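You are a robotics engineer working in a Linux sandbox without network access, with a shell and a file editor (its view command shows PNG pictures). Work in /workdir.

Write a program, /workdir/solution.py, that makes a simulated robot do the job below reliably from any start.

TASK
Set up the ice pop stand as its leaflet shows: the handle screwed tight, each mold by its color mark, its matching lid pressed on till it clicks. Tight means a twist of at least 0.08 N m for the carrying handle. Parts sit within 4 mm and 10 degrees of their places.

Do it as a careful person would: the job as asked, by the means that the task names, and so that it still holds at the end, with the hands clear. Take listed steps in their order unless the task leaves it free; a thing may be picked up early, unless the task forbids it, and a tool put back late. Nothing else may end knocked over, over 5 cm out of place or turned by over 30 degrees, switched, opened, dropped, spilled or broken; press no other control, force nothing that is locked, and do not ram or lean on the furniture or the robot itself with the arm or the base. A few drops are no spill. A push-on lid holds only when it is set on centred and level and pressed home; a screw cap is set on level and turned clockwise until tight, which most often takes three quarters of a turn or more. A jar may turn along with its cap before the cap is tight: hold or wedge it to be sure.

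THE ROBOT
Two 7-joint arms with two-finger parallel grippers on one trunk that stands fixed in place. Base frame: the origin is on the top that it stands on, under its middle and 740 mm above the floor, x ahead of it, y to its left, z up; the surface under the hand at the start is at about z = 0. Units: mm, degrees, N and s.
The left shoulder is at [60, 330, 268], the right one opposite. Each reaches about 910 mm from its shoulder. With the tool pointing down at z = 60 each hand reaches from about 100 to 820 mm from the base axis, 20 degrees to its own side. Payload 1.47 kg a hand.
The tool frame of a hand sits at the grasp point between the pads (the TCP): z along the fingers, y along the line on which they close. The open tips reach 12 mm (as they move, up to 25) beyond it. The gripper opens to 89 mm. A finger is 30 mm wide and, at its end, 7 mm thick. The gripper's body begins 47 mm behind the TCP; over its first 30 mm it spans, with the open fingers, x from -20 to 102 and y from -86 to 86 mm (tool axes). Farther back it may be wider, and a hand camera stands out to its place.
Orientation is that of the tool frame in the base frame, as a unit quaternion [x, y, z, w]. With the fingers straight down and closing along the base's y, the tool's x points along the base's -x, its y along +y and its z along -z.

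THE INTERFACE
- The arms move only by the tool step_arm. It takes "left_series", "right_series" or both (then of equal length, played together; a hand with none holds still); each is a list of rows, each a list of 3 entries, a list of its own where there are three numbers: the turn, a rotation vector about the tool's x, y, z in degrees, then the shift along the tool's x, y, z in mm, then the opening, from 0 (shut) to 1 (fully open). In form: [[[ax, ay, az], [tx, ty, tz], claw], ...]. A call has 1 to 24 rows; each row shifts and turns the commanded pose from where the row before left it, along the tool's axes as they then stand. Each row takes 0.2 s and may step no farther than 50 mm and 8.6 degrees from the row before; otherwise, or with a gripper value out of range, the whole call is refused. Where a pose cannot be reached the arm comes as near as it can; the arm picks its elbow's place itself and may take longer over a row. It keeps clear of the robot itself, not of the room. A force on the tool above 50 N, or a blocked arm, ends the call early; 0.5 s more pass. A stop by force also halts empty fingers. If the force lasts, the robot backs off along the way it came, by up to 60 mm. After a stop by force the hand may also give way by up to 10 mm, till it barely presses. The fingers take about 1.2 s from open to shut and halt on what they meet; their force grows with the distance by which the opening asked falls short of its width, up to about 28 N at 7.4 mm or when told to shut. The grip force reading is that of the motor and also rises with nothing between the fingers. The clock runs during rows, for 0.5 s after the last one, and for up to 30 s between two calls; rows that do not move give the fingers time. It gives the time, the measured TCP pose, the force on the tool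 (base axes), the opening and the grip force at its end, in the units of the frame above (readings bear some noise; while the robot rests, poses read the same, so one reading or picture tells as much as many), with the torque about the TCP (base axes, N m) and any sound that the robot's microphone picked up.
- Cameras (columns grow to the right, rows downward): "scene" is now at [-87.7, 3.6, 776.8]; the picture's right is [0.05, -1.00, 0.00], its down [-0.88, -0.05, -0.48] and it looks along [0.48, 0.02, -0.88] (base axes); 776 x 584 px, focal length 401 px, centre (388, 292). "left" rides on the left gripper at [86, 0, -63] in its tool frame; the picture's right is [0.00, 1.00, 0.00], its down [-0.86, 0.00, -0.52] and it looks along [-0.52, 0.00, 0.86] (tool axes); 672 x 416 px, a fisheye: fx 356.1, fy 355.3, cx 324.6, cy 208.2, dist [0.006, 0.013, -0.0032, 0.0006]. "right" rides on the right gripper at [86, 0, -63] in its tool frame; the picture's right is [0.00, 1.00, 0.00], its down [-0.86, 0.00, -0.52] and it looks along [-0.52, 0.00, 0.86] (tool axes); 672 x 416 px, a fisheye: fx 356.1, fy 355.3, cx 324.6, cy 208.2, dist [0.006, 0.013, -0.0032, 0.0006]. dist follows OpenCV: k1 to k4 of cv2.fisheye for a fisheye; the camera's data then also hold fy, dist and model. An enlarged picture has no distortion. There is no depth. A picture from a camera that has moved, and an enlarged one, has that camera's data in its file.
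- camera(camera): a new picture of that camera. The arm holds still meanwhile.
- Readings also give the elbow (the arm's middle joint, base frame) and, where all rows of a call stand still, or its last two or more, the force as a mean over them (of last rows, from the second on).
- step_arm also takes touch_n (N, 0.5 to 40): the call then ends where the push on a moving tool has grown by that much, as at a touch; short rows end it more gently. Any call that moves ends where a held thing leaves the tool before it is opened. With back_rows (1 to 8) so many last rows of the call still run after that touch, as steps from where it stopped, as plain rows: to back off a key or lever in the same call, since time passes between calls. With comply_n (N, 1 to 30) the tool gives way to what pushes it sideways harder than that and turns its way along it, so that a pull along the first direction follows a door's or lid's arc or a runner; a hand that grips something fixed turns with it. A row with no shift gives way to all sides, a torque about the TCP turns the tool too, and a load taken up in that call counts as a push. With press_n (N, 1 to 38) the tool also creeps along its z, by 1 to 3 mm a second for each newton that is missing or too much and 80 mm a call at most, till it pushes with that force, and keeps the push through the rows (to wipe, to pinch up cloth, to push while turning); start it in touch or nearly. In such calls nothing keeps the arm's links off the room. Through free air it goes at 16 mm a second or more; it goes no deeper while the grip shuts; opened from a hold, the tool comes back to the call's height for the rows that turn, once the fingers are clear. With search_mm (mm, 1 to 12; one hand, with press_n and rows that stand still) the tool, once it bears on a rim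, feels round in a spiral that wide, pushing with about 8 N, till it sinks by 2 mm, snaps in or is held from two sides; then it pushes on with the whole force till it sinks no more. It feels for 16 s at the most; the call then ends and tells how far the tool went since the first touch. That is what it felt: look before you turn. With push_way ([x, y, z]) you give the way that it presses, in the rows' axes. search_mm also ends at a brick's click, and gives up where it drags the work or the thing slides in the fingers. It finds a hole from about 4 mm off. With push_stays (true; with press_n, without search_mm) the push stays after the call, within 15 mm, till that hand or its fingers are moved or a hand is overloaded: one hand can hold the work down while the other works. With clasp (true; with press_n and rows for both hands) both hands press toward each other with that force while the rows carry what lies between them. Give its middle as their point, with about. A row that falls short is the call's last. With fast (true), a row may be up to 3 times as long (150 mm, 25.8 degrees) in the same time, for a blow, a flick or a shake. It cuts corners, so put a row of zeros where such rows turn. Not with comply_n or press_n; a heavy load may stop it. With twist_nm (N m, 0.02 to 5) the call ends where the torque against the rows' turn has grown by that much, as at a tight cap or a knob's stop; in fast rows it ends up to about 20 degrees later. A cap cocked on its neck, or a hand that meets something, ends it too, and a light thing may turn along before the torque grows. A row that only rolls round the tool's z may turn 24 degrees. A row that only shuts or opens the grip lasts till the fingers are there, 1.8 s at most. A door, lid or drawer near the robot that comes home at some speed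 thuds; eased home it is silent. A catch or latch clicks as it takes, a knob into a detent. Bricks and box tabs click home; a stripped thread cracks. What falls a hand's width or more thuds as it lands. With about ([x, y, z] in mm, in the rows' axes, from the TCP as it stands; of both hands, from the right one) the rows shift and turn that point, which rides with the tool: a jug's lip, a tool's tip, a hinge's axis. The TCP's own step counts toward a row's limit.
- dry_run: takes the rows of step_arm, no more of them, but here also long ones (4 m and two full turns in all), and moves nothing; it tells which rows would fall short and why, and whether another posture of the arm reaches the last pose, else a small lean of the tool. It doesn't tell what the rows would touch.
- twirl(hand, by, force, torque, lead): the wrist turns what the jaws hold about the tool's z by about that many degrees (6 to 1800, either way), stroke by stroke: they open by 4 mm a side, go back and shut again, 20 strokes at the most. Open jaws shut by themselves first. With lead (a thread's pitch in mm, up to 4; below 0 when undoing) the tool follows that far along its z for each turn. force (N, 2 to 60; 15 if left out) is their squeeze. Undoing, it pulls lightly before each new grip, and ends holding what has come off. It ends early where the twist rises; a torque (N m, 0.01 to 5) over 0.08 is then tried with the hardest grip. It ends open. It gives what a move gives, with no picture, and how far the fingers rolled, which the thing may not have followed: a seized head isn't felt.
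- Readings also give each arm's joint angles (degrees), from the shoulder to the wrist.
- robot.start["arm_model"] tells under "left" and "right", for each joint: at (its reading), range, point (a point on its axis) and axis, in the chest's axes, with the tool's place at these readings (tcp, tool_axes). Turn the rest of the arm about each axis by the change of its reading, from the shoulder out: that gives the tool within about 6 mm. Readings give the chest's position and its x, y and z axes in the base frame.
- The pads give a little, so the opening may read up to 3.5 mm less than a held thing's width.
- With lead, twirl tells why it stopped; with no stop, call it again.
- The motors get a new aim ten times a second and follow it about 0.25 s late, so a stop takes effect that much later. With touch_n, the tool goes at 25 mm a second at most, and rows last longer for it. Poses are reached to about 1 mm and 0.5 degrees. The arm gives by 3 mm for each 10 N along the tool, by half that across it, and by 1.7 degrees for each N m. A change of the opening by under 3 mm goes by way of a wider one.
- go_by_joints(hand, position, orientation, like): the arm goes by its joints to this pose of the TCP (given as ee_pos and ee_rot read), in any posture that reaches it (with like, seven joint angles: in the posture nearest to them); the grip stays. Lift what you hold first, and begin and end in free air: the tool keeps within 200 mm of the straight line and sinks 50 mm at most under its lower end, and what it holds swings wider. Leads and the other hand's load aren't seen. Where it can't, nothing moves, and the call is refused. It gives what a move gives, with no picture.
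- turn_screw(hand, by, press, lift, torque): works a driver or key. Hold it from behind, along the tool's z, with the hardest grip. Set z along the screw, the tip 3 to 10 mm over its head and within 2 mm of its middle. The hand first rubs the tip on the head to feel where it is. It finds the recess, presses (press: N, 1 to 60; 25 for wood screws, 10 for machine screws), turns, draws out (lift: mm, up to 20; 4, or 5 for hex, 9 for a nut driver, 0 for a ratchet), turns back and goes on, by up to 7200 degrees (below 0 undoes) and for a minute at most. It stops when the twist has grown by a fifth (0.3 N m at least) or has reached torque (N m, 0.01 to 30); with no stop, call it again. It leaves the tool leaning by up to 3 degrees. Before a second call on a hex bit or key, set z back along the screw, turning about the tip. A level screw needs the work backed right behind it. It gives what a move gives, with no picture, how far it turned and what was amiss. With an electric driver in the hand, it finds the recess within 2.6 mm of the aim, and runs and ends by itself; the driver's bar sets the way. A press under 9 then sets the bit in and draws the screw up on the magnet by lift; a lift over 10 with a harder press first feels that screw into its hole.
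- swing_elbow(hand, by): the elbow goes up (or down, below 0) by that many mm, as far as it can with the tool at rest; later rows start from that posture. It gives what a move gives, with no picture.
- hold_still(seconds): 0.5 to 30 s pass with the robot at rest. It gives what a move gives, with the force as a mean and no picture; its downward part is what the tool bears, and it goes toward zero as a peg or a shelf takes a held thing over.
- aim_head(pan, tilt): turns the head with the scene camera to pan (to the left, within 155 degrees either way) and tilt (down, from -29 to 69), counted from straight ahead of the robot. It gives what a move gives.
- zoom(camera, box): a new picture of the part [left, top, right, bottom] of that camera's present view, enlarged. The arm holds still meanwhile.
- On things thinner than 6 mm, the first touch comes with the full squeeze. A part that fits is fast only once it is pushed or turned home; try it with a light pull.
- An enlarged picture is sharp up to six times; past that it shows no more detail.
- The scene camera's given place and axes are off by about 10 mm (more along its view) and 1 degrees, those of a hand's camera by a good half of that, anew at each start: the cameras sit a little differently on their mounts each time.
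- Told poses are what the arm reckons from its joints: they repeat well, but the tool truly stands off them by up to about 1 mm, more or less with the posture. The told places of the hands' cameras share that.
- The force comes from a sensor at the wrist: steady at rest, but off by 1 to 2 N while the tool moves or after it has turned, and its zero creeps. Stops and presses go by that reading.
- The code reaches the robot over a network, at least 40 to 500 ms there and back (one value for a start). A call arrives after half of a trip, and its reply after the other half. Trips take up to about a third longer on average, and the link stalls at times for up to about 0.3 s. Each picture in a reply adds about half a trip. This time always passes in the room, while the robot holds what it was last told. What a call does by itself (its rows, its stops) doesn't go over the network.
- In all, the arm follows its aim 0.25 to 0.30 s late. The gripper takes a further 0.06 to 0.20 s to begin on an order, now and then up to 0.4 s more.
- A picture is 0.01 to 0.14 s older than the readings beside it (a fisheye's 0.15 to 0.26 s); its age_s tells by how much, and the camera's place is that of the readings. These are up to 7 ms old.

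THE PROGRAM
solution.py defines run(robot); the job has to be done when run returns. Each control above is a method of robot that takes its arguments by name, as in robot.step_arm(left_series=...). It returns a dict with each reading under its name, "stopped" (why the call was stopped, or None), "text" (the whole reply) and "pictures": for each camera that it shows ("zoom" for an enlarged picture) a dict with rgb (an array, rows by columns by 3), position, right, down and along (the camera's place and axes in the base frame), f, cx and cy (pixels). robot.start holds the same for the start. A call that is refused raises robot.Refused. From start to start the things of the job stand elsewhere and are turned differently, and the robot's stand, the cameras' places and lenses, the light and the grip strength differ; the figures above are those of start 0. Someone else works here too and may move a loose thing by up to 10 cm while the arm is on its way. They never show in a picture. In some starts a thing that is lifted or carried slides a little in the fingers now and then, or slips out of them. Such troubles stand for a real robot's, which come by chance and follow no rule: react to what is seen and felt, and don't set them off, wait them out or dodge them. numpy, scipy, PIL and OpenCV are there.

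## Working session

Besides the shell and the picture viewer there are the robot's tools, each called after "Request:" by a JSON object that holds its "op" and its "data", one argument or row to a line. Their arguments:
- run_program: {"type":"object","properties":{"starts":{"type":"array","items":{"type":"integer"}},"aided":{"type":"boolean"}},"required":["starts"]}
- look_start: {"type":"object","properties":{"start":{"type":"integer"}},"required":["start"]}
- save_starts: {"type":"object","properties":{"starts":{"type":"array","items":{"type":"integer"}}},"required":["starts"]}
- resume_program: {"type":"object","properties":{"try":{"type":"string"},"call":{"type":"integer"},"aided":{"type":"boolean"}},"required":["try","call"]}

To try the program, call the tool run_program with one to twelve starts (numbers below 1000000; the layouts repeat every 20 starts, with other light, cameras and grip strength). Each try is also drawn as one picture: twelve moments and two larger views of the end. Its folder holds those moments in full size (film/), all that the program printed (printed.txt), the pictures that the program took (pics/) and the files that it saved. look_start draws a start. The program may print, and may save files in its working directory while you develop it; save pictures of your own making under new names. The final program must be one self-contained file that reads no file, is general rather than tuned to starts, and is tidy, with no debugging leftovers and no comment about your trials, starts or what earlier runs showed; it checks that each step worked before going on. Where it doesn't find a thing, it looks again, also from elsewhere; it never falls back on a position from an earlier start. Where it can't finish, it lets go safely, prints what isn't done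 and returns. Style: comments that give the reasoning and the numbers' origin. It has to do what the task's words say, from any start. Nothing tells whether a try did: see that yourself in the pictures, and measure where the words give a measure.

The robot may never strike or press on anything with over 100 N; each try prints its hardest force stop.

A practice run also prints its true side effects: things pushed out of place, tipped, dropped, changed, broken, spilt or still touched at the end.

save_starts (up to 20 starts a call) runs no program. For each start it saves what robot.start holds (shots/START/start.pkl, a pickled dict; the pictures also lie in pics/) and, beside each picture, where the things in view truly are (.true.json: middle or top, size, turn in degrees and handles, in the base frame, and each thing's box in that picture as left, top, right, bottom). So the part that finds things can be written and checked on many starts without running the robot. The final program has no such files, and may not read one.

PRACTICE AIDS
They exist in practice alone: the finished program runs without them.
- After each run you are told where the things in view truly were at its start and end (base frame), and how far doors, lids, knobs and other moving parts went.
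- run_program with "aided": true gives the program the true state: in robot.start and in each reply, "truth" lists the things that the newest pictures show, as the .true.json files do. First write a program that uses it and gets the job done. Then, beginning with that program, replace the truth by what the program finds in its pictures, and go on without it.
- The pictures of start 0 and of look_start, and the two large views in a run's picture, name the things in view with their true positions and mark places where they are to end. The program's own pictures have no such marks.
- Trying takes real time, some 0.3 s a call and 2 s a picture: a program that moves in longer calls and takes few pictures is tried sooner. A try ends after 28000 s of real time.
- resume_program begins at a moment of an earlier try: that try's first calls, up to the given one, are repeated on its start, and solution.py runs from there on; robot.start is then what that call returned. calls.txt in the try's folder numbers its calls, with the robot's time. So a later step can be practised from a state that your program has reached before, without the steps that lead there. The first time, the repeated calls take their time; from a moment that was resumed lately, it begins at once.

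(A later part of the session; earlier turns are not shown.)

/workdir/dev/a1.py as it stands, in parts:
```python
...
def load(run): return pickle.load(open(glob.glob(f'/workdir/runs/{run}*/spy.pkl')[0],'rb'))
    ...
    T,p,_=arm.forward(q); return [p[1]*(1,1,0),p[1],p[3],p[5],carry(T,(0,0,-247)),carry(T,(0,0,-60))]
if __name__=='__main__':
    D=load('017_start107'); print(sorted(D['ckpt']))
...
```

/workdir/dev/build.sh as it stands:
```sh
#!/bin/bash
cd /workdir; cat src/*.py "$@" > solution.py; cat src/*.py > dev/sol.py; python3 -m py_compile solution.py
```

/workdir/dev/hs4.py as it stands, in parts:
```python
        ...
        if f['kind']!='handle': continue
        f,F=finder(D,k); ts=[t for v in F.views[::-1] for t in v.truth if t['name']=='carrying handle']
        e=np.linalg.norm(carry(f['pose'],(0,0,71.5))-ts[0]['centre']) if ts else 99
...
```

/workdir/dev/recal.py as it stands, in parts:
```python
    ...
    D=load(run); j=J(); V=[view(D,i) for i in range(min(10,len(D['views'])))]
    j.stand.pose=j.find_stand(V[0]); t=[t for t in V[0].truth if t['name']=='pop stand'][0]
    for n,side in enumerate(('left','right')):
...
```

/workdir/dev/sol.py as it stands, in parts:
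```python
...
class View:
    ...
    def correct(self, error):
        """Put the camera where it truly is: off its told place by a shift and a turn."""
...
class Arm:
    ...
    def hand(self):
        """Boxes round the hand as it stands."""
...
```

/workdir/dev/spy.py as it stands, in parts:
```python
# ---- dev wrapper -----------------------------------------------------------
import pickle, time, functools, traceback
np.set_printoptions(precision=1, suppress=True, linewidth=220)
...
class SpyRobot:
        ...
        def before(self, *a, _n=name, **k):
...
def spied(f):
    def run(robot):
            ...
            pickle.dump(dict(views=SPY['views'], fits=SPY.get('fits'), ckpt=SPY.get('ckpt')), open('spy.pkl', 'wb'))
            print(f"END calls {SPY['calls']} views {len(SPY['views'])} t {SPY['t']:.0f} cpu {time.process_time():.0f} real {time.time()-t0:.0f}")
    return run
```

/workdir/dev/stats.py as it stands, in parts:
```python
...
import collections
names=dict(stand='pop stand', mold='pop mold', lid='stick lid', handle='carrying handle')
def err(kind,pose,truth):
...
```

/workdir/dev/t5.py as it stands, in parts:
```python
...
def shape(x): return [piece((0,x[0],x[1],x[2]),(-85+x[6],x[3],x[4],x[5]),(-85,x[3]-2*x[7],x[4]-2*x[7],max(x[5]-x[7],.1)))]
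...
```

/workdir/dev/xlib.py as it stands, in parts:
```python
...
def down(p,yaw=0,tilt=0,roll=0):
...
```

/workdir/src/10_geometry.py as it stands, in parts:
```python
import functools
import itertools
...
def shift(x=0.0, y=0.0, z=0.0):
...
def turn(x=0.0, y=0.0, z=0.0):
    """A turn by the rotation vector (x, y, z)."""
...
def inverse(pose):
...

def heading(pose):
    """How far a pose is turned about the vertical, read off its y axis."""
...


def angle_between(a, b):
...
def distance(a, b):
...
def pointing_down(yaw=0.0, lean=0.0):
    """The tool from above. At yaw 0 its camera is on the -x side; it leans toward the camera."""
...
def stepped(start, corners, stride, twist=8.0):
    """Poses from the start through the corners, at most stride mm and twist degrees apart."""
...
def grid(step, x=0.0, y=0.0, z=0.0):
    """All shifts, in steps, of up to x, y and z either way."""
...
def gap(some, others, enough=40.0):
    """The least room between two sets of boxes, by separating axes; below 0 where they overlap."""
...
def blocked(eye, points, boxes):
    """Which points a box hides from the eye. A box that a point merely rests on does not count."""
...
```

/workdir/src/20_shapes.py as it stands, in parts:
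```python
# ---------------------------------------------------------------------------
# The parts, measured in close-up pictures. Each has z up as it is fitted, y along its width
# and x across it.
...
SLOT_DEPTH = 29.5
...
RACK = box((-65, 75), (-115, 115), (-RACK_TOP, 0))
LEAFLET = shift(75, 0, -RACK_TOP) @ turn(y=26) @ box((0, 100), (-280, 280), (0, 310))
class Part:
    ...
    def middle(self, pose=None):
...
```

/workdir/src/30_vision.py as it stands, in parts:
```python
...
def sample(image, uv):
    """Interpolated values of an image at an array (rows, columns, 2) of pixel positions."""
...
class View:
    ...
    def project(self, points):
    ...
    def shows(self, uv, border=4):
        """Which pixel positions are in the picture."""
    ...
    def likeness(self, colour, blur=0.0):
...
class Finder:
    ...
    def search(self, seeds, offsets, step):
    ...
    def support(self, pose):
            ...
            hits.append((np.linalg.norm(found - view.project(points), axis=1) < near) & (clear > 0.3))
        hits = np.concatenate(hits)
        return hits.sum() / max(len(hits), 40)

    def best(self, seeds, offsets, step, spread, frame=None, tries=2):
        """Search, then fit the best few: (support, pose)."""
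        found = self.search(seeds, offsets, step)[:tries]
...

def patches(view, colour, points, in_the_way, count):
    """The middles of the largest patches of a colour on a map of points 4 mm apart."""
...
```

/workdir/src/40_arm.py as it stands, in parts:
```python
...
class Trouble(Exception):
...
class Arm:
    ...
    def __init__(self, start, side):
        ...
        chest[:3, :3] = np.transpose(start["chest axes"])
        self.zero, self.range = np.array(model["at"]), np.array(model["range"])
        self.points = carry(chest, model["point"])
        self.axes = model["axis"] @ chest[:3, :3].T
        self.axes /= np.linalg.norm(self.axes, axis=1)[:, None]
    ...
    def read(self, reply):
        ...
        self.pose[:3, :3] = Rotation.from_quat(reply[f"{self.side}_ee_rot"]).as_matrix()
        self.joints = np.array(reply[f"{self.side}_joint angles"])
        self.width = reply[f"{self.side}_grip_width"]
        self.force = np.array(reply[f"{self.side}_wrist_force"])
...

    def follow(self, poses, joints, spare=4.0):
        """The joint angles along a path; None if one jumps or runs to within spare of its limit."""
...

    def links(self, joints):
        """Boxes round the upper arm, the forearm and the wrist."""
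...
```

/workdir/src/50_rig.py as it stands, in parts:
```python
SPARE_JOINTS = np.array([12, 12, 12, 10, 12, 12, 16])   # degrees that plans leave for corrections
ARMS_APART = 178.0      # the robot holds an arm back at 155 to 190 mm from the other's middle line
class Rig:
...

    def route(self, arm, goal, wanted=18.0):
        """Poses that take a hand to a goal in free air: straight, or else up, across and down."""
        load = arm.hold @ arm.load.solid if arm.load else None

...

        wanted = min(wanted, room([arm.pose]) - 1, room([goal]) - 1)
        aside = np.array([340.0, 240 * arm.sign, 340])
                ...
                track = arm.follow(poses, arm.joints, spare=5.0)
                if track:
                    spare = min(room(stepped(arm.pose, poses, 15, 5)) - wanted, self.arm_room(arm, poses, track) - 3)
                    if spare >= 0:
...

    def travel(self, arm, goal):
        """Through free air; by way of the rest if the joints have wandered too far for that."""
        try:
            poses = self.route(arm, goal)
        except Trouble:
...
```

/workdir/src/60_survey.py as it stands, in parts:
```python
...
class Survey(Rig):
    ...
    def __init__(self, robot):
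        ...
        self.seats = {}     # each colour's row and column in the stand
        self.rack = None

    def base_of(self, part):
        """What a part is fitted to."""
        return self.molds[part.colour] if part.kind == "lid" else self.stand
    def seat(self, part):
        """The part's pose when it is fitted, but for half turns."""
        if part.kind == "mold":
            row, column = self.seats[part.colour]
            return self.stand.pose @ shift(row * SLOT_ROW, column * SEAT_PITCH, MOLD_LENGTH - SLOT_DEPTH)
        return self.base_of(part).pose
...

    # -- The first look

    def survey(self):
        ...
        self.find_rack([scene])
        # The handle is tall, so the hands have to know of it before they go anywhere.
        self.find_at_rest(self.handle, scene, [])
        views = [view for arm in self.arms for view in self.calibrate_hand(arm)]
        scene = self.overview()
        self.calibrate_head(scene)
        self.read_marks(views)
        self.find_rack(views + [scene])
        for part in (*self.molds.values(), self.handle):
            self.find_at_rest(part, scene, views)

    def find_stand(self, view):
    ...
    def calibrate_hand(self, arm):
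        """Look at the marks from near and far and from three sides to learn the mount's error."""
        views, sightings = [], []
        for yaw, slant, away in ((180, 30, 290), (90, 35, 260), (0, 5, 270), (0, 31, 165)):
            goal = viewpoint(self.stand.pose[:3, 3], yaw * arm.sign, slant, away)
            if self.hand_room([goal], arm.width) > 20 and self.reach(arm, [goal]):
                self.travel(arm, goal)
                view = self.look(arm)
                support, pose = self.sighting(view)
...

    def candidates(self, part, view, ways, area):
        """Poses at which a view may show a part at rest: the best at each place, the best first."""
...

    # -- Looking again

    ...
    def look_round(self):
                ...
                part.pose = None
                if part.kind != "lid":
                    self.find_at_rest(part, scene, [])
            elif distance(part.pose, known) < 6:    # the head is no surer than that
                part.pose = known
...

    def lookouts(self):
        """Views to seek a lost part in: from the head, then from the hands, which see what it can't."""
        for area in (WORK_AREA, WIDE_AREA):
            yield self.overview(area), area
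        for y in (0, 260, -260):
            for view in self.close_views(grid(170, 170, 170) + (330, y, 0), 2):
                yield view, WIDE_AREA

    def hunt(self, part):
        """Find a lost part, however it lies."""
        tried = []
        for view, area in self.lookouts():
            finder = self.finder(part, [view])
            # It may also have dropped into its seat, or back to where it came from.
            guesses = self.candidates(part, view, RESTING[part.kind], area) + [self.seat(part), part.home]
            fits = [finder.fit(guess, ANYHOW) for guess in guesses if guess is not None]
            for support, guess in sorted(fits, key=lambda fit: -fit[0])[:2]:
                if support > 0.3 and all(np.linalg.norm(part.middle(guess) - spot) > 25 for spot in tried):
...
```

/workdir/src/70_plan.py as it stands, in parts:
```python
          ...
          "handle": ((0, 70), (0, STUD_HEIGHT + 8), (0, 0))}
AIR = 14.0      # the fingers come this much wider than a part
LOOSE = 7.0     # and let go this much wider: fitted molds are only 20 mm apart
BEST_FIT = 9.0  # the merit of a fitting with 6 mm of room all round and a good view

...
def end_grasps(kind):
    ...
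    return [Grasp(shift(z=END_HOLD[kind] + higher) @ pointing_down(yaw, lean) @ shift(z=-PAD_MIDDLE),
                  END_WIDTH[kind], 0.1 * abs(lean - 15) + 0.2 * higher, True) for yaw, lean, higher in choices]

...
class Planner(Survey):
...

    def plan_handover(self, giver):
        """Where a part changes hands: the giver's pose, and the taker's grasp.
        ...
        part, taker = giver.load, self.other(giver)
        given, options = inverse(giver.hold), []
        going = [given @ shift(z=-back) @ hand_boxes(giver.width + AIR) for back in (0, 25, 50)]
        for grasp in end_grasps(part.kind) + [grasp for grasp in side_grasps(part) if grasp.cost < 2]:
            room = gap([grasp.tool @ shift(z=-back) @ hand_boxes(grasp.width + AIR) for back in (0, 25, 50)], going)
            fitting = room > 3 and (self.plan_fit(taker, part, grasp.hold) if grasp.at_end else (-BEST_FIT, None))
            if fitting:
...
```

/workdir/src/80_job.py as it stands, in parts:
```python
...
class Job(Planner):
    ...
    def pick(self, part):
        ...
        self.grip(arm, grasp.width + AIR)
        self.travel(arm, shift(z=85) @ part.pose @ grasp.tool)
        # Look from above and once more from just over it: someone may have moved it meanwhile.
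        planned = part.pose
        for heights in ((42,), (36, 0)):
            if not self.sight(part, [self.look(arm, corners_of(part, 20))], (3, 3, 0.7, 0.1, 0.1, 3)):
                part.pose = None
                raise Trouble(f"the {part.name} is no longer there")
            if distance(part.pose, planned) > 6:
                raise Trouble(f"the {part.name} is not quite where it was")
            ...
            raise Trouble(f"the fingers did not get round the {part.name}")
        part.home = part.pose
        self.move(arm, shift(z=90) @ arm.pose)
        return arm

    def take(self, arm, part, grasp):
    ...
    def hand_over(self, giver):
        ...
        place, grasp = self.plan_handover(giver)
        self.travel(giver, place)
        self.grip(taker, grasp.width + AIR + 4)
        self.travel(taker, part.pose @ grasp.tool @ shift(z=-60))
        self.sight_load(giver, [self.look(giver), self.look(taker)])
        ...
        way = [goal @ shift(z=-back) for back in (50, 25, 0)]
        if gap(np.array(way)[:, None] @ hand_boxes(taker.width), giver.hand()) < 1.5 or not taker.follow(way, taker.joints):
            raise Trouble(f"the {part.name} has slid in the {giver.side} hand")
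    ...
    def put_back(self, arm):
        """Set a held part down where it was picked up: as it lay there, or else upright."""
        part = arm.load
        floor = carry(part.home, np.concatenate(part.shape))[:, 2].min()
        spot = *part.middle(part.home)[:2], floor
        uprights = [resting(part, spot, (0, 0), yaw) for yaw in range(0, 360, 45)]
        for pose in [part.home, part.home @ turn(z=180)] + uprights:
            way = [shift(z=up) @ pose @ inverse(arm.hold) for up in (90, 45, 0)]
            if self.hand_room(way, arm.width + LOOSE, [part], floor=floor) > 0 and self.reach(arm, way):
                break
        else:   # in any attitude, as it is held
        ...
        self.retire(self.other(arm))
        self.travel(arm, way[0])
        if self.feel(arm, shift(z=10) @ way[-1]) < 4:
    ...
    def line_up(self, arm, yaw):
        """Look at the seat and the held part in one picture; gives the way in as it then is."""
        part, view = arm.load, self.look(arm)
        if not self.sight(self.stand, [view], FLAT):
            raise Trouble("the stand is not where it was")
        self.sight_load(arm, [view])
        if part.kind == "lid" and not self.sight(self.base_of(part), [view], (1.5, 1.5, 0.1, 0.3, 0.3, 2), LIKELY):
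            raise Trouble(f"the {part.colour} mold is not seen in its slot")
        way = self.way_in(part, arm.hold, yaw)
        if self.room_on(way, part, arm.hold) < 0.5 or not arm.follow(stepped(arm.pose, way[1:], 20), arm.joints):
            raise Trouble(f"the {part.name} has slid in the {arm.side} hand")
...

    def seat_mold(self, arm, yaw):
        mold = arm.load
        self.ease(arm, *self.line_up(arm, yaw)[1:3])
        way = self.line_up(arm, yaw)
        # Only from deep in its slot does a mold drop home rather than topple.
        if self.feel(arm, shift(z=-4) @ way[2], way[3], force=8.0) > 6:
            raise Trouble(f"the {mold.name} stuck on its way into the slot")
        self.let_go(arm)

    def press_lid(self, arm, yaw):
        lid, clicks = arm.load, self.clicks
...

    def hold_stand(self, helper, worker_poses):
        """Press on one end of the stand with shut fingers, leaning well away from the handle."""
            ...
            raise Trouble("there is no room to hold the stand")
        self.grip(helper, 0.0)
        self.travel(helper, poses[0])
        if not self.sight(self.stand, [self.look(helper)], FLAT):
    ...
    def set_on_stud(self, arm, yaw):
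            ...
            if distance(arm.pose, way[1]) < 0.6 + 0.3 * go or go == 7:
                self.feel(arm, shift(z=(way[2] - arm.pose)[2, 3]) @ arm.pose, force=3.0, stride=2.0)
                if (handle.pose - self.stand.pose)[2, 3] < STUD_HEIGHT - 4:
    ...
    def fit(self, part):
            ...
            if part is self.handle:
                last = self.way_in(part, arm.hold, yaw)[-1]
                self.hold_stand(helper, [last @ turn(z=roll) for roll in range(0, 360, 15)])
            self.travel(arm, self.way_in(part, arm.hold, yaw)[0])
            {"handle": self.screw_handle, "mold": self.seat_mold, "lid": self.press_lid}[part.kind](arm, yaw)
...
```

```bash
cd /workdir && cat > dev/ed.py <<'EOF'
def sub(path, old, new, n=1):
    path='/workdir/src/'+path if not path.startswith('/') else path
    s=open(path).read(); assert s.count(old)>=1, (path, old); assert n!=1 or s.count(old)==1,(path,old,s.count(old)); open(path,'w').write(s.replace(old,new))
def between(path, a, b, new):
    "replace from the start of a up to (not including) b"
    path='/workdir/src/'+path; s=open(path).read(); assert s.count(a)==1,(a,s.count(a)); i=s.index(a); j=s.index(b,i+1) if b else len(s); open(path,'w').write(s[:i]+new+s[j:])
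EOF
cd dev && python3 - <<'EOF'
from ed import *
# vision
sub('30_vision.py','''        hits = np.concatenate(hits)
        return hits.sum() / max(len(hits), 40)
''','''        hits = np.concatenate(hits)
        share = hits.sum() / max(len(hits), 40)
        # With no colour to tell them by, stray edges fit more easily: squared, the shares compare.
        return share if self.colour else share ** 2
''')
between('30_vision.py','def patches(',None,'''def patches(amount, points, count):
    """The middles of the largest patches of an amount (0 to 1) on a map of points 4 mm apart."""
    amount, found = cv2.GaussianBlur(amount.astype(np.float32), (0, 0), 2.5), []
    while len(found) < count and amount.max() > 0.15:
        found.append(points[np.unravel_index(amount.argmax(), amount.shape)])
        amount[np.linalg.norm(points - found[-1], axis=2) < 40] = 0
    return np.reshape(found, (-1, 3))


''')
# survey
sub('60_survey.py','''        self.rack = None

''','''        self.rack = None
        self.first_looks = {}   # each area as the head saw it before anything was touched

''')
sub('60_survey.py','''        # The handle is tall, so the hands have to know of it before they go anywhere.
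        self.find_at_rest(self.handle, scene, [])
''','')
sub('60_survey.py','''        self.calibrate_head(scene)
''','''        self.calibrate_head(scene)
        self.first_looks = {WORK_AREA: scene, WIDE_AREA: self.overview(WIDE_AREA)}
''')
sub('60_survey.py','''        for part in (*self.molds.values(), self.handle):
            self.find_at_rest(part, scene, views)
''','''        for mold in self.molds.values():
            self.find_mold(mold, views + [scene])
        self.find_handle(views + [scene])
''')
sub('60_survey.py','''        """Look at the marks from near and far and from three sides to learn the mount's error."""
        views, sightings = [], []
        for yaw, slant, away in ((180, 30, 290), (90, 35, 260), (0, 5, 270), (0, 31, 165)):
''','''        """Look at the marks from near and far and from three sides to learn the mount's error.

        The handle isn't found yet, so only over the stand does the hand go below its height.
        """
        views, sightings = [], []
        for yaw, slant, away in ((180, 30, 290), (90, 35, 260), (0, 31, 165), (0, 5, 270)):
''')
between('60_survey.py','    def candidates(','    # -- Looking again','''    def spots(self, part, view, area, before=None):
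        """Places on the ground where a view shows a part's colour, or differs from a view before.

        The handle has no colour: with no view from before it may be anywhere.
        """
        if not part.colour and before is None:
            return self.ground(area, 56.0).reshape(-1, 3)
        points = self.ground(area, 4.0) + (0, 0, 15)
        uv, others = view.project(points), self.things([part, self.stand])[len(self.fixtures):]
        amount = view.shows(uv) & ~blocked(view.origin, points.reshape(-1, 3), others + view.hands).reshape(uv.shape[:2])
        if part.colour:
            amount = amount * sample(view.likeness(part.colour, 1.0), uv)
        if before is not None:
            uv_before = before.project(points)
            change = np.abs(sample(view.likeness(None, 1.0), uv) - sample(before.likeness(None, 1.0), uv_before)).max(2)
            # Grain and soft shadows change a pixel by under 0.05 of white.
            amount = amount * np.clip(10 * change * before.shows(uv_before) - 0.5, 0.35 if part.colour else 0, 1)
        return patches(amount, points, 6 if part.colour else 12) - (0, 0, 15)

    def candidates(self, part, views, spots, ways, within=28):
        """Poses at which views may show a part at rest near some spots: the best at each place,
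        the best first."""
        step, twist = (4.0, 12) if part.colour else (3.0, 8)
        # Upright, the handle looks the same from all sides and the others after a half turn.
        upright_yaws = range(0, 180, twist) if part.colour else (0,)
        shapes = [resting(part, (0, 0, 0), way, yaw) for way in ways
                  for yaw in (range(0, 360, twist) if way[1] % 180 else upright_yaws)]
        spots = spots[views[-1].shows(views[-1].project(spots))]
        seeds, found = [shift(*spot) @ shape for spot in spots for shape in shapes], []
        for _, pose in self.finder(part, views).search(seeds, grid(step, within, within), step):
            if len(found) < 6 and all(np.linalg.norm(part.middle(pose) - part.middle(known)) > 25 for known in found):
                found.append(pose)
        return found

    def find_at_rest(self, part, views, seeds):
        part.pose = None
        if seeds:
            support, pose = self.finder(part, views).best(seeds, grid(2, 8, 8), 2, (5, 5, 1, 0.1, 0.1, 6), tries=4)
            part.pose = pose if support > LIKELY else None

    def find_mold(self, mold, views):
        """Look for a mold on its flat side; the last view is the head's. From afar its taper
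        hardly shows, so it is tried both ways round."""
        found = self.candidates(mold, views[-1:], self.spots(mold, views[-1], WORK_AREA), RESTING["mold"][:1])
        self.find_at_rest(mold, views, [turned(mold, pose, 0, 0, yaw) for pose in found[:2] for yaw in (0, 180)])

    def find_handle(self, views):
        """Look for the upright handle everywhere. It takes all views to tell it from stray edges."""
        spots = self.ground(WORK_AREA, 28.0).reshape(-1, 3)
        self.find_at_rest(self.handle, views, self.candidates(self.handle, views, spots, RESTING["handle"][:1], 14))

''')
sub('60_survey.py','''                if part.kind != "lid":
                    self.find_at_rest(part, scene, [])
''','''                if part.kind == "mold":
                    self.find_mold(part, [scene])
''')
between('60_survey.py','    def lookouts(','    def hunt(','''    def lookouts(self):
        """Views to seek a lost part in, each with its area and the same view from before, if any:
        from the head, then from the hands, which see what it can't."""
        for area in (WORK_AREA, WIDE_AREA):
            yield self.overview(area), area, self.first_looks[area]
        for y in (0, 260, -260):
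            for view in self.close_views(grid(170, 170, 170) + (330, y, 0), 2):
                yield view, WIDE_AREA, None

''')
sub('60_survey.py','''        for view, area in self.lookouts():
            finder = self.finder(part, [view])
            # It may also have dropped into its seat, or back to where it came from.
            guesses = self.candidates(part, view, RESTING[part.kind], area) + [self.seat(part), part.home]
            fits = [finder.fit(guess, ANYHOW) for guess in guesses if guess is not None]
''','''        for view, area, before in self.lookouts():
            guesses = self.candidates(part, [view], self.spots(part, view, area, before), RESTING[part.kind])
            # It may also have dropped into its seat, or back to where it came from.
            guesses += [self.seat(part)] + ([] if part.home is None else [part.home])
            fits = [self.finder(part, [view]).fit(guess, ANYHOW) for guess in guesses]
''')
sub('60_survey.py','''    # -- The first look
''','''    def side_view(self, helper, part):
        """A held part as the other hand sees it from its end of the stand: one view, or none."""
        for swing, slant in itertools.product((0, 20, -20, 40, -40), (60, 45)):
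            goal = viewpoint(part.middle(), heading(self.stand.pose) - 90 * helper.sign + swing, slant, 340)
            track = self.hand_room([goal], helper.width) > 25 and self.reach(helper, [goal])
            if track and self.arm_room(helper, [goal], track) > 20:
                with contextlib.suppress(Trouble):
                    self.travel(helper, goal)
                    return [self.look(helper, corners_of(part, 35))]
        return []

    # -- The first look
''')
sub('10_geometry.py','import functools','import contextlib\nimport functools')
# job
sub('80_job.py','''        planned = part.pose
        for heights in ((42,), (36, 0)):
            if not self.sight(part, [self.look(arm, corners_of(part, 20))], (3, 3, 0.7, 0.1, 0.1, 3)):
''','''        part.home = part.pose
        for heights in ((42,), (36, 0)):
            if not self.sight(part, [self.look(arm, corners_of(part, 20))], (3, 3, 0.7, 0.1, 0.1, 3), FAIR):
''')
sub('80_job.py','distance(part.pose, planned) > 6','distance(part.pose, part.home) > 6')
sub('80_job.py','''        part.home = part.pose
        self.move(arm, shift(z=90)''','''        self.move(arm, shift(z=90)''')
sub('80_job.py','''        part, view = arm.load, self.look(arm)
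        if not self.sight(self.stand, [view], FLAT):
            raise Trouble("the stand is not where it was")
        self.sight_load(arm, [view])
''','''        part = arm.load
        # A mold's own hand sees it nearly end on, where its gloss mirrors what is behind it.
        views = self.side_view(self.other(arm), part) if part.kind == "mold" else []
        view = self.look(arm)
        if not self.sight(self.stand, [view], FLAT):
            raise Trouble("the stand is not where it was")
        self.sight_load(arm, views + [view])
''')
between('80_job.py','    def seat_mold(','    def press_lid(','''    def seat_mold(self, arm, yaw):
        mold, way = arm.load, self.line_up(arm, yaw)
        self.ease(arm, *way[:-1])
        entered = self.settle(arm, shift(z=SLOT_DEPTH - 11) @ way[-1], self.outward(mold))
        # Only from deep in its slot does a mold drop home rather than topple.
        if not entered or self.feel(arm, level_with(arm.pose, way[-1]), force=8.0) > 6:
            raise Trouble(f"the {mold.name} stuck on its way into the slot")
        self.let_go(arm)

''')
sub('80_job.py','shift(z=(way[2] - arm.pose)[2, 3]) @ arm.pose','level_with(arm.pose, way[2])')
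sub('10_geometry.py','''def heading(pose):''','''def level_with(pose, other):
    """The pose moved straight up or down to the other's height."""
    return shift(z=other[2, 3] - pose[2, 3]) @ pose


def heading(pose):''')
between('80_job.py','    def hold_stand(','        self.grip(helper, 0.0)','''    def hold_stand(self, helper, way):
        """Press on one end of the stand with shut fingers, clear of the other hand's way in."""
        place = self.plan_hold(helper, way)
''')
sub('80_job.py','self.travel(helper, poses[0])','self.travel(helper, shift(z=70) @ self.stand.pose @ place)')
sub('80_job.py','''                last = self.way_in(part, arm.hold, yaw)[-1]
                self.hold_stand(helper, [last @ turn(z=roll) for roll in range(0, 360, 15)])
''','''                self.hold_stand(helper, self.way_in(part, arm.hold, yaw))
''')
sub('70_plan.py','''    def plan_handover(self, giver):''','''    def plan_hold(self, helper, way):
        """The tool's pose on the stand to hold it down, leaning away from the hand that turns the handle."""
        working = self.reach(self.other(helper), way)[-1]
        swept = np.array([way[-1] @ turn(z=roll) for roll in range(0, 360, 15)])[:, None] @ hand_boxes(48)
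        options = []
        for end, yaw, lean in itertools.product((1, -1), range(-50, 51, 10), (50, 45, 55)):
            # The camera is on the upper, inner side; the tips' outer corner touches.
            place = shift(0, 80 * end) @ turn(z=90 * end + yaw) @ pointing_down(0, -lean) @ shift(16, 0, -fingertip(0))
            poses = [shift(z=up) @ self.stand.pose @ place for up in (70, 40, 0)]
            room = min(self.hand_room(poses, 0, [self.stand, self.handle], floor=0), gap(poses[-1] @ hand_boxes(0), swept))
            if room > 3:
                options.append((min(room, 12) - 0.1 * abs(yaw) + 0.05 * helper.sign * poses[0][1, 3], place, poses))
        for _, place, poses in sorted(options, key=lambda option: -option[0]):
            track = self.reach(helper, poses)
            if track and self.arm_room(helper, poses[-1:], track[-1:], way[-1], working) > 3:
                return place
        raise Trouble("there is no room to hold the stand")

    def plan_handover(self, giver):''')
EOF
cat > fake.py <<'EOF'
# offline planner test: kinematic fake robot, vision stubbed
from t1 import *
class Fake:
    class Refused(Exception): pass
    def __init__(s,n):
        s.start=pickle.load(open(f'/workdir/shots/{n}/start.pkl','rb')); s.state=dict(s.start); s.t=0
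        s.arms={h:Arm(s.start,h) for h in('left','right')}; s.near=999; s.j4=0
        s.truth=json.load(open(f'/workdir/shots/{n}/pics/000_scene.true.json'))['things']
    def reply(s,stop=None):
        for h,a in s.arms.items():
            s.state.update({h+'_ee_pos':a.pose[:3,3].copy(),h+'_ee_rot':Rotation.from_matrix(a.pose[:3,:3]).as_quat(),h+'_joint angles':a.joints,h+'_grip_width':a.width})
        return dict(s.state,text='',stopped=stop)
    def aim_head(s,**k): return s.reply()
    def twirl(s,**k): return s.reply('torque')
    def camera(s,camera): return dict(pictures=s.start['pictures'])
    def go_by_joints(s,hand,like,**k): s.arms[hand].joints=np.array(like); s.t+=1; return s.reply()
    def step_arm(s,**k):
        for h,a in s.arms.items():
            for r,t,c in k.get(h+'_series',[]):
                assert np.linalg.norm(r)<=8.6 and np.linalg.norm(t)<=50,(r,t)
                a.pose=a.pose@shift(*t)@turn(*r); a.joints=a.solve(a.pose,a.joints); a.width=c*88.7; s.t+=.2
                s.near=min(s.near,cdist(*[b.bones(b.joints) for b in s.arms.values()]).min()); s.j4=max(s.j4,a.joints[3])
        s.t+=.7
        return s.reply()
def desc(T): return f"yaw{(heading(T)):.0f} lean{angle_between(T[:3,2],(0,0,-1))*np.sign(T[2,0]*-1+1e-9):.0f}"
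class FakeJob(Job):
    verbose=False
    def look(s,*a): return None
    def sight(s,*a): return True
    def sight_load(s,*a): pass
    def pin_to_stand(s,*a): pass
    def look_round(s): s.overview()
    def check_load(s,a): pass
    def in_place(s,p,v): p.pose=s.seat(p); return True
    def take(s,arm,part,g):
        s.grip(arm,g.width); arm.load,arm.hold,arm.held_width=part,g.hold,arm.width
        if s.verbose: print(part.name,arm.side,arm.pose[:3,3].round(),desc(arm.pose),f'cost {g.cost:.1f}')
        return True
    def feel(s,arm,*c,force=6,stride=5):
        s.play(arm,stepped(arm.pose,c,20)); 
        if force==5 and arm.load.kind=='lid': s.clicks+=1
        return 8 if force==3 else 0
    def side_view(s,h,p):
        r=super().side_view(h,p)
        if not r: print('  no side view of',p.name)
        return r
    def plan_hold(s,h,w):
        r=super().plan_hold(h,w); s.held=desc(s.stand.pose@r); return r
    def let_go(s,arm):
        s.leans.append(round(angle_between(arm.pose[:3,2],(0,0,-1)))); super().let_go(arm)
def world(P,f,M=np.eye(4)):
    T=f.truth; g=lambda n:[t for t in T if t['name']==n]
    t=g('pop stand')[0]; P.stand.pose=M@shift(*t['centre'][:2],37)@turn(z=(t['yaw']+180)%180-90); s=1 if t['yaw']<0 else -1
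    P.seats={c:(a*s,b*s) for c,(a,b) in {'yellow': (1, -1), 'blue': (1, 0), 'pink': (1, 1), 'purple': (-1, -1), 'black': (-1, 0), 'green': (-1, 1)}.items()}
    for c,t in zip(('purple','yellow','green','blue','black','pink'),g('pop mold')): P.molds[c].pose=M@resting(P.molds[c],(*t['centre'][:2],10),RESTING['mold'][0],t['yaw']+90)
    for c,t in zip(('green','pink','black','yellow','purple','blue'),g('stick lid')): P.lids[c].pose=M@shift(*t['centre'][:2],80)
    P.handle.pose=M@shift(*g('carrying handle')[0]['centre'][:2],10)
    rack=shift(*np.mean([l.pose[:3,3] for l in P.lids.values()],0)); P.rack=rack; P.fixtures=[rack@RACK,rack@LEAFLET]
def dry(n,verbose=True,M=np.eye(4)):
    f=Fake(n); P=FakeJob(f); P.verbose=verbose; P.leans=[]; P.held=None; world(P,f,M); t0=time.time(); P.overview()
    P.assemble()
    print(n,M[:2,3],'ok' if all(p.fitted for p in P.parts[1:]) else 'FAIL',f'{f.t:.0f}s sim, {time.time()-t0:.0f}s cpu near {f.near:.0f} j4 {f.j4:.0f} hold {P.held} leans',P.leans,flush=True)
if __name__=='__main__':
    for a in sys.argv[1:]:
        n,*d=map(int,a.split(',')); dry(n,len(sys.argv)<3,shift(*d))
EOF
bash build.sh; (python3 fake.py 7 9 1 14 15 0 3 > /tmp/f1.txt 2>&1 & python3 fake.py 2 4 6 8 10 11 12 > /tmp/f2.txt 2>&1; wait); cat /tmp/f1.txt /tmp/f2.txt | uniq -c | cut -c1-200
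```

```text
      1 Trouble: the right arm has no clear way.
      1   no side view of green mold
      1 7 [0. 0.] ok 523s sim, 21s cpu near 176 j4 173 hold yaw62 lean-50 leans [15, 15, 15, 8, 15, 3, 5, 12, 5, 5, 12, 5]
      1 9 [0. 0.] ok 504s sim, 17s cpu near 217 j4 174 hold yaw60 lean-45 leans [15, 15, 15, 15, 15, 15, 5, 12, 5, 5, 12, 5]
      1 1 [0. 0.] ok 519s sim, 17s cpu near 197 j4 173 hold yaw57 lean-55 leans [15, 15, 15, 8, 15, 15, 5, 12, 5, 5, 12, 5]
      1 14 [0. 0.] ok 519s sim, 18s cpu near 195 j4 168 hold yaw74 lean-50 leans [15, 15, 15, 15, 15, 15, 5, 12, 5, 5, 12, 5]
      1   no side view of purple mold
      1 15 [0. 0.] ok 512s sim, 17s cpu near 200 j4 177 hold yaw70 lean-45 leans [15, 15, 15, 15, 15, 15, 5, 12, 5, 5, 12, 5]
      1 0 [0. 0.] ok 523s sim, 15s cpu near 204 j4 176 hold yaw76 lean-55 leans [15, 15, 15, 15, 15, 15, 5, 12, 5, 5, 12, 5]
      2 Trouble: the purple mold has slid in the left hand.
      1 3 [0. 0.] ok 567s sim, 14s cpu near 210 j4 172 hold yaw70 lean-45 leans [15, 15, 15, 15, 15, 15, 5, 12, 5, 5, 12, 5]
      1 2 [0. 0.] ok 526s sim, 13s cpu near 230 j4 170 hold yaw90 lean-55 leans [15, 15, 15, 15, 15, 15, 5, 12, 5, 5, 12, 5]
      1 4 [0. 0.] ok 548s sim, 15s cpu near 246 j4 170 hold yaw92 lean-55 leans [15, 15, 15, 15, 15, 15, 5, 12, 5, 5, 12, 5]
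      1 6 [0. 0.] ok 531s sim, 16s cpu near 233 j4 168 hold yaw90 lean-55 leans [15, 15, 15, 15, 15, 15, 5, 12, 5, 5, 12, 5]
      1 8 [0. 0.] ok 532s sim, 16s cpu near 194 j4 170 hold yaw91 lean-55 leans [15, 15, 15, 15, 15, 15, 5, 12, 5, 5, 12, 5]
      1 10 [0. 0.] ok 530s sim, 16s cpu near 236 j4 166 hold yaw90 lean-55 leans [15, 15, 15, 15, 15, 15, 5, 12, 5, 5, 12, 5]
      1 11 [0. 0.] ok 527s sim, 14s cpu near 192 j4 171 hold yaw90 lean-55 leans [15, 15, 15, 15, 15, 15, 5, 12, 5, 5, 12, 5]
      5 Trouble: the purple mold has slid in the left hand.
      1 12 [0. 0.] ok 624s sim, 18s cpu near 205 j4 173 hold yaw60 lean-45 leans [15, 15, 15, 15, 15, 15, 5, 12, 5, 5, 12, 5]
```

```bash
cd /workdir/dev && python3 - <<'EOF'
from ed import *
sub('70_plan.py','0.1 * abs(lean - 15) + 0.2 * higher','min(0.25 * abs(lean - 14), 4) + 0.2 * higher')
sub('40_arm.py','''np.array(model["range"])
''','''np.array(model["range"])
        self.range[3, 1] -= 3       # before the elbow's own stop, the forearm meets the upper arm
''')
sub('50_rig.py','[12, 12, 12, 10, 12, 12, 16])   #','[12, 12, 12, 8, 12, 12, 16])    #')
sub('50_rig.py','''    def route(self, arm, goal, wanted=18.0):
        """Poses that take a hand to a goal in free air: straight, or else up, across and down."""
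''','''    def route(self, arm, goal, onward=()):
        """Poses that take a hand to a goal in free air: straight, or else up, across and down.
        The arm arrives in a posture from which it can go onward."""
''')
sub('50_rig.py','wanted = min(wanted, room([arm.pose])','wanted = min(18.0, room([arm.pose])')
sub('50_rig.py','''                if track:
                    spare = min(''','''                if track and arm.follow([goal, *stepped(goal, onward, 20)], track[-1], spare=5.0):
                    spare = min(''')
sub('50_rig.py','''    def travel(self, arm, goal):''','''    def travel(self, arm, goal, *onward):''')
sub('50_rig.py','poses = self.route(arm, goal)','poses = self.route(arm, goal, onward)',0)
sub('80_job.py','self.travel(arm, shift(z=85) @ part.pose @ grasp.tool)','self.travel(arm, shift(z=85) @ part.pose @ grasp.tool, part.pose @ grasp.tool)')
sub('80_job.py','self.travel(giver, place)','self.travel(giver, place, place @ shift(z=-60))')
sub('80_job.py','self.travel(taker, part.pose @ grasp.tool @ shift(z=-60))','self.travel(taker, part.pose @ grasp.tool @ shift(z=-60), part.pose @ grasp.tool)')
sub('80_job.py','self.travel(arm, way[0])','self.travel(arm, *way)')
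sub('80_job.py','self.travel(helper, shift(z=70) @ self.stand.pose @ place)','self.travel(helper, shift(z=70) @ self.stand.pose @ place, self.stand.pose @ place)')
sub('80_job.py','self.travel(arm, self.way_in(part, arm.hold, yaw)[0])','self.travel(arm, *self.way_in(part, arm.hold, yaw))')
sub('/workdir/dev/fake.py','''    def side_view(s,h,p):''','''    def route(s,arm,goal,onward=()):
        try: return super().route(arm,goal,onward)
        except Trouble:
            if s.verbose: print('  no route',arm.side,arm.pose[:3,3].round(),desc(arm.pose),arm.joints.round(),'->',goal[:3,3].round(),desc(goal),(s.reach(arm,[goal]) or [np.zeros(1)])[-1].round())
            raise
    def side_view(s,h,p):''')
EOF
bash build.sh; (python3 fake.py 7 > /tmp/f1.txt 2>&1 & python3 fake.py 12 > /tmp/f2.txt 2>&1; wait); cat /tmp/f1.txt /tmp/f2.txt | uniq -c | cut -c1-200
```

```text
      1 handle right [ 380. -125.  155.] yaw-0 lean0 cost 3.5
      1 yellow mold left [356. 308.  41.] yaw1 lean-8 cost 2.0
      1 yellow mold right [321. 101. 234.] yaw85 lean52 cost 0.2
      1 blue mold left [399. 392.  40.] yaw1 lean14 cost 1.5
      1 blue mold right [320. 106. 237.] yaw90 lean45 cost 0.2
      1 pink mold right [ 334. -156.   38.] yaw0 lean-1 cost 0.0
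      1 pink mold left [ 320. -101.  234.] yaw-90 lean53 cost 0.2
      1 purple mold left [236. 302.  41.] yaw1 lean-16 cost 1.5
      1 purple mold right [320. 176. 229.] yaw90 lean57 cost 1.5
      1 black mold left [249. -70.  38.] yaw-0 lean-1 cost 0.0
      1 black mold right [320. 101. 234.] yaw90 lean53 cost 0.2
      1   no route right [160. 109. 167.] yaw-8 lean15 [-11. -18.  91. 128.   4.  52. -94.] -> [ 400. -420.  320.] yaw-135 lean0 [-15. -25.   0. 126.   0.  79. -60.]
      1 Trouble: the right arm has no clear way.
      1 green mold left [294. 389.  41.] yaw1 lean-16 cost 1.5
      1 green mold right [320. 170. 229.] yaw-90 lean-51 cost 3.8
      1   no side view of green mold
      1 yellow lid left [426. 183. 117.] yaw-0 lean12 cost 0.5
      1 blue lid left [426.  31. 117.] yaw-0 lean12 cost 0.5
      1 pink lid left [358. 107. 117.] yaw-0 lean12 cost 0.5
      1 purple lid left [426. 107. 117.] yaw-0 lean12 cost 0.5
      1 black lid right [358.  31. 117.] yaw0 lean12 cost 0.5
      1 green lid right [359. 183. 117.] yaw-0 lean5 cost 2.2
      1 7 [0. 0.] ok 528s sim, 22s cpu near 176 j4 170 hold yaw62 lean-50 leans [15, 15, 15, 8, 15, 3, 12, 12, 12, 12, 12, 5]
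      1 handle right [ 365. -135.  155.] yaw0 lean0 cost 3.5
      1 yellow mold left [324. 187.  41.] yaw-180 lean8 cost 3.0
      1 yellow mold right [321. 101. 234.] yaw85 lean52 cost 0.2
      1 blue mold left [369. 270.  40.] yaw0 lean14 cost 1.5
      1 blue mold right [320. 106. 237.] yaw90 lean45 cost 0.2
      1 pink mold right [ 284. -256.   38.] yaw-0 lean-1 cost 0.0
      1 pink mold left [ 320. -101.  234.] yaw-90 lean53 cost 0.2
      1 purple mold left [204. 184.  41.] yaw180 lean16 cost 2.5
      3 Trouble: the purple mold has slid in the left hand.
      1 purple mold left [204. 184.  36.] yaw180 lean16 cost 2.5
      2 Trouble: the purple mold has slid in the left hand.
      1 purple mold right [320. 177. 230.] yaw90 lean60 cost 0.2
      1 black mold left [ 199. -170.   38.] yaw0 lean-1 cost 0.0
      1 black mold right [320. 101. 234.] yaw90 lean52 cost 0.2
      1 green mold left [264. 270.  41.] yaw-0 lean-16 cost 1.5
      1 Trouble: the green mold has slid in the left hand.
      1 green mold right [320. 177. 230.] yaw90 lean60 cost 0.2
      1 yellow lid left [376.  83. 117.] yaw0 lean12 cost 0.5
      1 blue lid right [376. -69. 117.] yaw0 lean12 cost 0.5
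      1 pink lid left [312.   7. 117.] yaw180 lean12 cost 0.5
      1 purple lid left [376.   7. 117.] yaw-0 lean12 cost 0.5
      1 black lid right [308. -69. 117.] yaw0 lean12 cost 0.5
      1 green lid left [308.  83. 117.] yaw-0 lean12 cost 0.5
      1 12 [0. 0.] ok 661s sim, 24s cpu near 196 j4 168 hold yaw60 lean-45 leans [15, 15, 15, 15, 15, 15, 12, 12, 12, 12, 12, 12]
```

```bash
cd /workdir/dev && python3 - <<'EOF'
from ed import *
sub('60_survey.py','''                    return [self.look(helper, corners_of(part, 35))]
''','''                    view = self.look(helper, corners_of(part, 35))
                    self.retire(helper)
                    return [view]
''')
sub('60_survey.py','itertools.product((0, 20, -20, 40, -40), (60, 45))','itertools.product((0, 20, -20, 40, -40, 55, -55), (60, 45))')
sub('70_plan.py','''        going = [given @ shift(z=-back) @ hand_boxes(giver.width + AIR) for back in (0, 25, 50)]
''','''        going = [given @ shift(z=-back) @ hand_boxes(giver.width + air) for back, air in ((0, 0), (0, AIR), (30, AIR))]
''')
sub('70_plan.py','''            room = gap([grasp.tool @ shift(z=-back) @ hand_boxes(grasp.width + AIR) for back in (0, 25, 50)], going)
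''','''            room = gap([grasp.tool @ shift(z=-back) @ hand_boxes(grasp.width + air)
                        for back, air in ((50, WIDE), (25, WIDE), (0, WIDE), (0, 0))], going)
''')
sub('70_plan.py','''LOOSE = 7.0     # and let go this much wider: fitted molds are only 20 mm apart
''','''WIDE = 18.0     # or this much, to a part in the other hand,
LOOSE = 7.0     # and let go this much wider: fitted molds are only 20 mm apart
''')
sub('70_plan.py','AIR = 14.0      # the fingers come this much wider than a part','AIR = 14.0      # the fingers come this much wider than a part,')
sub('80_job.py','grasp.width + AIR + 4','grasp.width + WIDE')
sub('70_plan.py','''        given, options = inverse(giver.hold), []''','''        given, options = inverse(giver.hold), []''')
EOF
bash build.sh; (python3 fake.py 7 9 1 14 15 0 3 5 13 16 > /tmp/f1.txt 2>&1 & python3 fake.py 2 4 6 8 10 11 12 17 18 19 > /tmp/f2.txt 2>&1; wait); cat /tmp/f1.txt /tmp/f2.txt | uniq -c | cut -c1-200
```

```text
      1   no side view of green mold
      1 7 [0. 0.] ok 529s sim, 21s cpu near 176 j4 173 hold yaw62 lean-50 leans [15, 15, 15, 8, 15, 3, 12, 12, 12, 12, 12, 5]
      1 9 [0. 0.] ok 536s sim, 20s cpu near 205 j4 172 hold yaw60 lean-45 leans [15, 15, 15, 15, 15, 15, 12, 12, 12, 12, 12, 12]
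      1 1 [0. 0.] ok 518s sim, 18s cpu near 207 j4 168 hold yaw57 lean-55 leans [15, 15, 15, 15, 15, 15, 12, 12, 12, 12, 12, 12]
      1 14 [0. 0.] ok 513s sim, 18s cpu near 210 j4 168 hold yaw74 lean-50 leans [15, 15, 15, 15, 15, 15, 12, 12, 12, 12, 12, 12]
      1   no side view of purple mold
      1 15 [0. 0.] ok 517s sim, 18s cpu near 187 j4 173 hold yaw70 lean-45 leans [15, 15, 15, 15, 15, 15, 12, 12, 12, 12, 12, 12]
      1 0 [0. 0.] ok 539s sim, 14s cpu near 204 j4 169 hold yaw76 lean-55 leans [15, 15, 15, 15, 15, 15, 12, 12, 12, 12, 12, 12]
      2 Trouble: the purple mold has slid in the left hand.
      1 3 [0. 0.] ok 593s sim, 17s cpu near 222 j4 169 hold yaw70 lean-45 leans [15, 15, 15, 15, 15, 15, 12, 12, 12, 12, 12, 12]
      2 Trouble: the purple mold has slid in the left hand.
      1 Trouble: the green mold has slid in the left hand.
      1 5 [0. 0.] ok 588s sim, 16s cpu near 178 j4 171 hold yaw60 lean-45 leans [15, 15, 15, 15, 15, 15, 12, 12, 12, 12, 12, 12]
      1 13 [0. 0.] ok 550s sim, 17s cpu near 220 j4 169 hold yaw90 lean-55 leans [15, 15, 15, 15, 15, 15, 12, 12, 12, 12, 12, 12]
      1 16 [0. 0.] ok 540s sim, 14s cpu near 249 j4 169 hold yaw89 lean-55 leans [15, 15, 15, 15, 15, 15, 12, 12, 12, 12, 12, 12]
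      1 2 [0. 0.] ok 535s sim, 19s cpu near 239 j4 170 hold yaw90 lean-55 leans [15, 15, 15, 15, 15, 15, 12, 12, 12, 12, 12, 12]
      1 4 [0. 0.] ok 543s sim, 18s cpu near 253 j4 170 hold yaw92 lean-55 leans [15, 15, 15, 15, 15, 15, 12, 12, 12, 12, 12, 12]
      1 6 [0. 0.] ok 541s sim, 18s cpu near 233 j4 169 hold yaw90 lean-55 leans [15, 15, 15, 15, 15, 15, 12, 12, 12, 12, 12, 12]
      1 8 [0. 0.] ok 525s sim, 19s cpu near 256 j4 170 hold yaw91 lean-55 leans [15, 15, 15, 15, 15, 15, 12, 12, 12, 12, 12, 12]
      1 10 [0. 0.] ok 539s sim, 17s cpu near 210 j4 166 hold yaw90 lean-55 leans [15, 15, 15, 15, 15, 15, 12, 12, 12, 12, 12, 12]
      1 11 [0. 0.] ok 539s sim, 16s cpu near 212 j4 168 hold yaw90 lean-55 leans [15, 15, 15, 15, 15, 15, 12, 12, 12, 12, 12, 12]
      1 Trouble: the purple mold has slid in the left hand.
      1 Trouble: the green mold has slid in the left hand.
      1 12 [0. 0.] ok 569s sim, 14s cpu near 196 j4 170 hold yaw60 lean-45 leans [15, 15, 15, 15, 15, 15, 12, 12, 12, 12, 12, 12]
      1 17 [0. 0.] ok 532s sim, 13s cpu near 180 j4 169 hold yaw86 lean-55 leans [15, 15, 15, 15, 15, 15, 12, 12, 12, 12, 12, 12]
      1 18 [0. 0.] ok 539s sim, 15s cpu near 233 j4 168 hold yaw90 lean-55 leans [15, 15, 15, 15, 15, 15, 12, 12, 12, 12, 12, 12]
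      1 19 [0. 0.] ok 545s sim, 17s cpu near 236 j4 169 hold yaw90 lean-55 leans [15, 15, 15, 15, 15, 15, 12, 12, 12, 12, 12, 12]
```

```bash
cd /workdir/dev && cat > a5.py <<'EOF'
from fake import *
import sol
o=FakeJob.sight_load
def sl(s,giver,views):
    taker=s.other(giver); part=giver.load
    if len(views)==2 and part.kind=='mold' and part.colour in('purple',) and distance(taker.pose,giver.pose)<150:
        goal=taker.pose@shift(z=60); way=[goal@shift(z=-b) for b in (50,25,0)]
        print('gap',gap(np.array(way)[:,None]@hand_boxes(taker.width),giver.hand()),taker.width,giver.width,taker.joints,taker.follow(way,taker.joints))
FakeJob.sight_load=sl
dry(3,False)
EOF
python3 a5.py | cut -c1-400
```

```text
gap 18.481502375685 64.0 42.0 [-14.67 -21.37  61.31 138.52 101.9   49.23  67.1 ] None
Trouble: the purple mold has slid in the left hand.
gap 18.48150237568522 64.0 42.0 [-15.16 -21.71  61.67 138.54 102.03  49.58  67.17] None
Trouble: the purple mold has slid in the left hand.
gap 18.48150237568521 64.0 42.0 [-15.63 -22.05  62.01 138.56 102.16  49.92  67.25] [array([-16.91, -19.81,  64.86, 137.38, 102.93,  47.62,  66.2 ]), array([-22.26, -11.83,  74.66, 133.88, 103.99,  39.74,  62.52]), array([-40.54, -17.79,  92.83, 131.03, 108.89,  43.83,  62.68])]
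3 [0. 0.] ok 593s sim, 15s cpu near 222 j4 169 hold yaw70 lean-45 leans [15, 15, 15, 15, 15, 15, 12, 12, 12, 12, 12, 12]
```

```bash
cd /workdir/dev && python3 - <<'EOF'
from ed import *
sub('40_arm.py','''    def links(self, joints):''','''    def can_go(self, corners):
        """Whether the arm, as it stands, can go on from corner to corner."""
        return bool(self.follow(stepped(self.pose, corners, 8), self.joints, spare=2.0))

    def links(self, joints):''')
sub('40_arm.py','def follow(self, poses, joints, spare=4.0):','def follow(self, poses, joints, spare):')
sub('80_job.py','not taker.follow(way, taker.joints)','not taker.can_go(way)')
sub('80_job.py','not arm.follow(stepped(arm.pose, way[1:], 20), arm.joints)','not arm.can_go(way[1:])')
sub('/workdir/dev/spy.py','''real {time.time()-t0:.0f}")''','''real {time.time()-t0:.0f} rss {resource.getrusage(0).ru_maxrss//1024}")''')
sub('/workdir/dev/spy.py','import pickle, time,','import resource, pickle, time,')
EOF
bash build.sh; (python3 fake.py 3 5 12 7,20,0 7,-10,-20 9,-20,0 15,-15,-30 14,-25,30 > /tmp/f1.txt 2>&1 & python3 fake.py 6,60,0 6,30,100 6,30,-100 4,-90,-60 4,-90,70 9,0,50 9,0,-90 > /tmp/f2.txt 2>&1; wait); cat /tmp/f1.txt /tmp/f2.txt | uniq -c | cut -c1-200
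cat > a6.py <<'EOF'
# offline survey replay on recorded views: memory and handle search
from show import *
from fake import Fake
import resource
for run in sys.argv[1:]:
    D=load(run); V=[view(D,i) for i in range(1,10)]
    for v in V: v.correct(next(d['error'] for d in D['views'][::-1] if d['cam']==v.cam))
    job=Job(Fake(0)); st=D['ckpt'][min(D['ckpt'])]; job.stand.pose=st['parts'][0][0]; t0=time.time()
    job.read_marks(V[:-1]); job.find_rack(V)
    for m in job.molds.values(): job.find_mold(m,V)
    t1=time.time(); job.find_handle(V)
    t=[t for v in V for t in v.truth if t['name']=='carrying handle'][0]
    print(run,[m.pose is not None for m in job.molds.values()],job.handle.pose[:3,3],t['centre'],f'{t1-t0:.0f}+{time.time()-t1:.0f}s rss',resource.getrusage(0).ru_maxrss//1024,[len(v.maps) for v in V])
EOF
python3 a6.py 017_start108
```

```text
      1 3 [0. 0.] ok 562s sim, 18s cpu near 222 j4 170 hold yaw70 lean-45 leans [15, 15, 15, 15, 15, 15, 12, 12, 12, 12, 12, 12]
      1 5 [0. 0.] ok 532s sim, 17s cpu near 178 j4 171 hold yaw60 lean-45 leans [15, 15, 15, 15, 15, 15, 12, 12, 12, 12, 12, 12]
      1 12 [0. 0.] ok 533s sim, 17s cpu near 196 j4 170 hold yaw60 lean-45 leans [15, 15, 15, 15, 15, 15, 12, 12, 12, 12, 12, 12]
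      1   no side view of green mold
      1 7 [20.  0.] ok 543s sim, 18s cpu near 180 j4 168 hold yaw62 lean-50 leans [15, 15, 15, 15, 15, 8, 12, 12, 12, 12, 12, 5]
      1   no side view of green mold
      1 7 [-10. -20.] ok 547s sim, 16s cpu near 181 j4 169 hold yaw52 lean-50 leans [15, 15, 15, 3, 15, 8, 12, 12, 12, 0, 12, 12]
      8 Trouble: there is no room to take the black mold.
      1 9 [-20.   0.] FAIL 436s sim, 19s cpu near 231 j4 172 hold yaw50 lean-45 leans [15, 15, 15, 15, 8, 12, 12, 12, 12, 12]
      1   no side view of purple mold
      8 Trouble: the left arm has no clear way.
      1 15 [-15. -30.] FAIL 497s sim, 28s cpu near 170 j4 169 hold yaw70 lean-45 leans [15, 15, 15, 8, 8, 12, 12, 12, 12, 5]
      1 14 [-25.  30.] ok 510s sim, 13s cpu near 205 j4 165 hold yaw74 lean-50 leans [15, 15, 15, 15, 8, 15, 12, 12, 12, 12, 12, 12]
      1 Trouble: the right arm has no clear way.
      1 6 [60.  0.] ok 549s sim, 17s cpu near 276 j4 163 hold yaw90 lean-55 leans [15, 15, 15, 15, 15, 15, 12, 12, 12, 12, 12, 12]
      1 6 [ 30. 100.] ok 524s sim, 17s cpu near 214 j4 169 hold yaw90 lean-55 leans [15, 15, 15, 15, 15, 15, 12, 12, 12, 12, 12, 12]
      1 6 [  30. -100.] ok 499s sim, 18s cpu near 269 j4 169 hold yaw90 lean-55 leans [15, 15, 15, 8, 15, 15, 12, 12, 12, 12, 12, 12]
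      1   no side view of pink mold
      1 4 [-90. -60.] ok 547s sim, 16s cpu near 203 j4 171 hold yaw72 lean-55 leans [15, 15, 15, 15, 15, 15, 12, 12, 12, 12, 12, 12]
      1   no side view of yellow mold
      1 4 [-90.  70.] ok 538s sim, 15s cpu near 188 j4 169 hold yaw52 lean-45 leans [15, 15, 15, 15, 15, 15, 12, 12, 12, 12, 12, 12]
      1 9 [ 0. 50.] ok 556s sim, 16s cpu near 207 j4 170 hold yaw50 lean-45 leans [15, 15, 15, 15, 15, 15, 12, 12, 12, 12, 12, 5]
      1   no side view of purple mold
      1 9 [  0. -90.] ok 517s sim, 16s cpu near 185 j4 170 hold yaw80 lean-55 leans [15, 15, 15, 8, 15, 15, 12, 12, 12, 5, 12, 12]
017_start108 [True, True, True, True, True, True] [ 458.5  -167.79    9.35] [459.0, -168.0, 82.0] 13+17s rss 701 [21, 21, 20, 22, 21, 21, 20, 22, 22]
```

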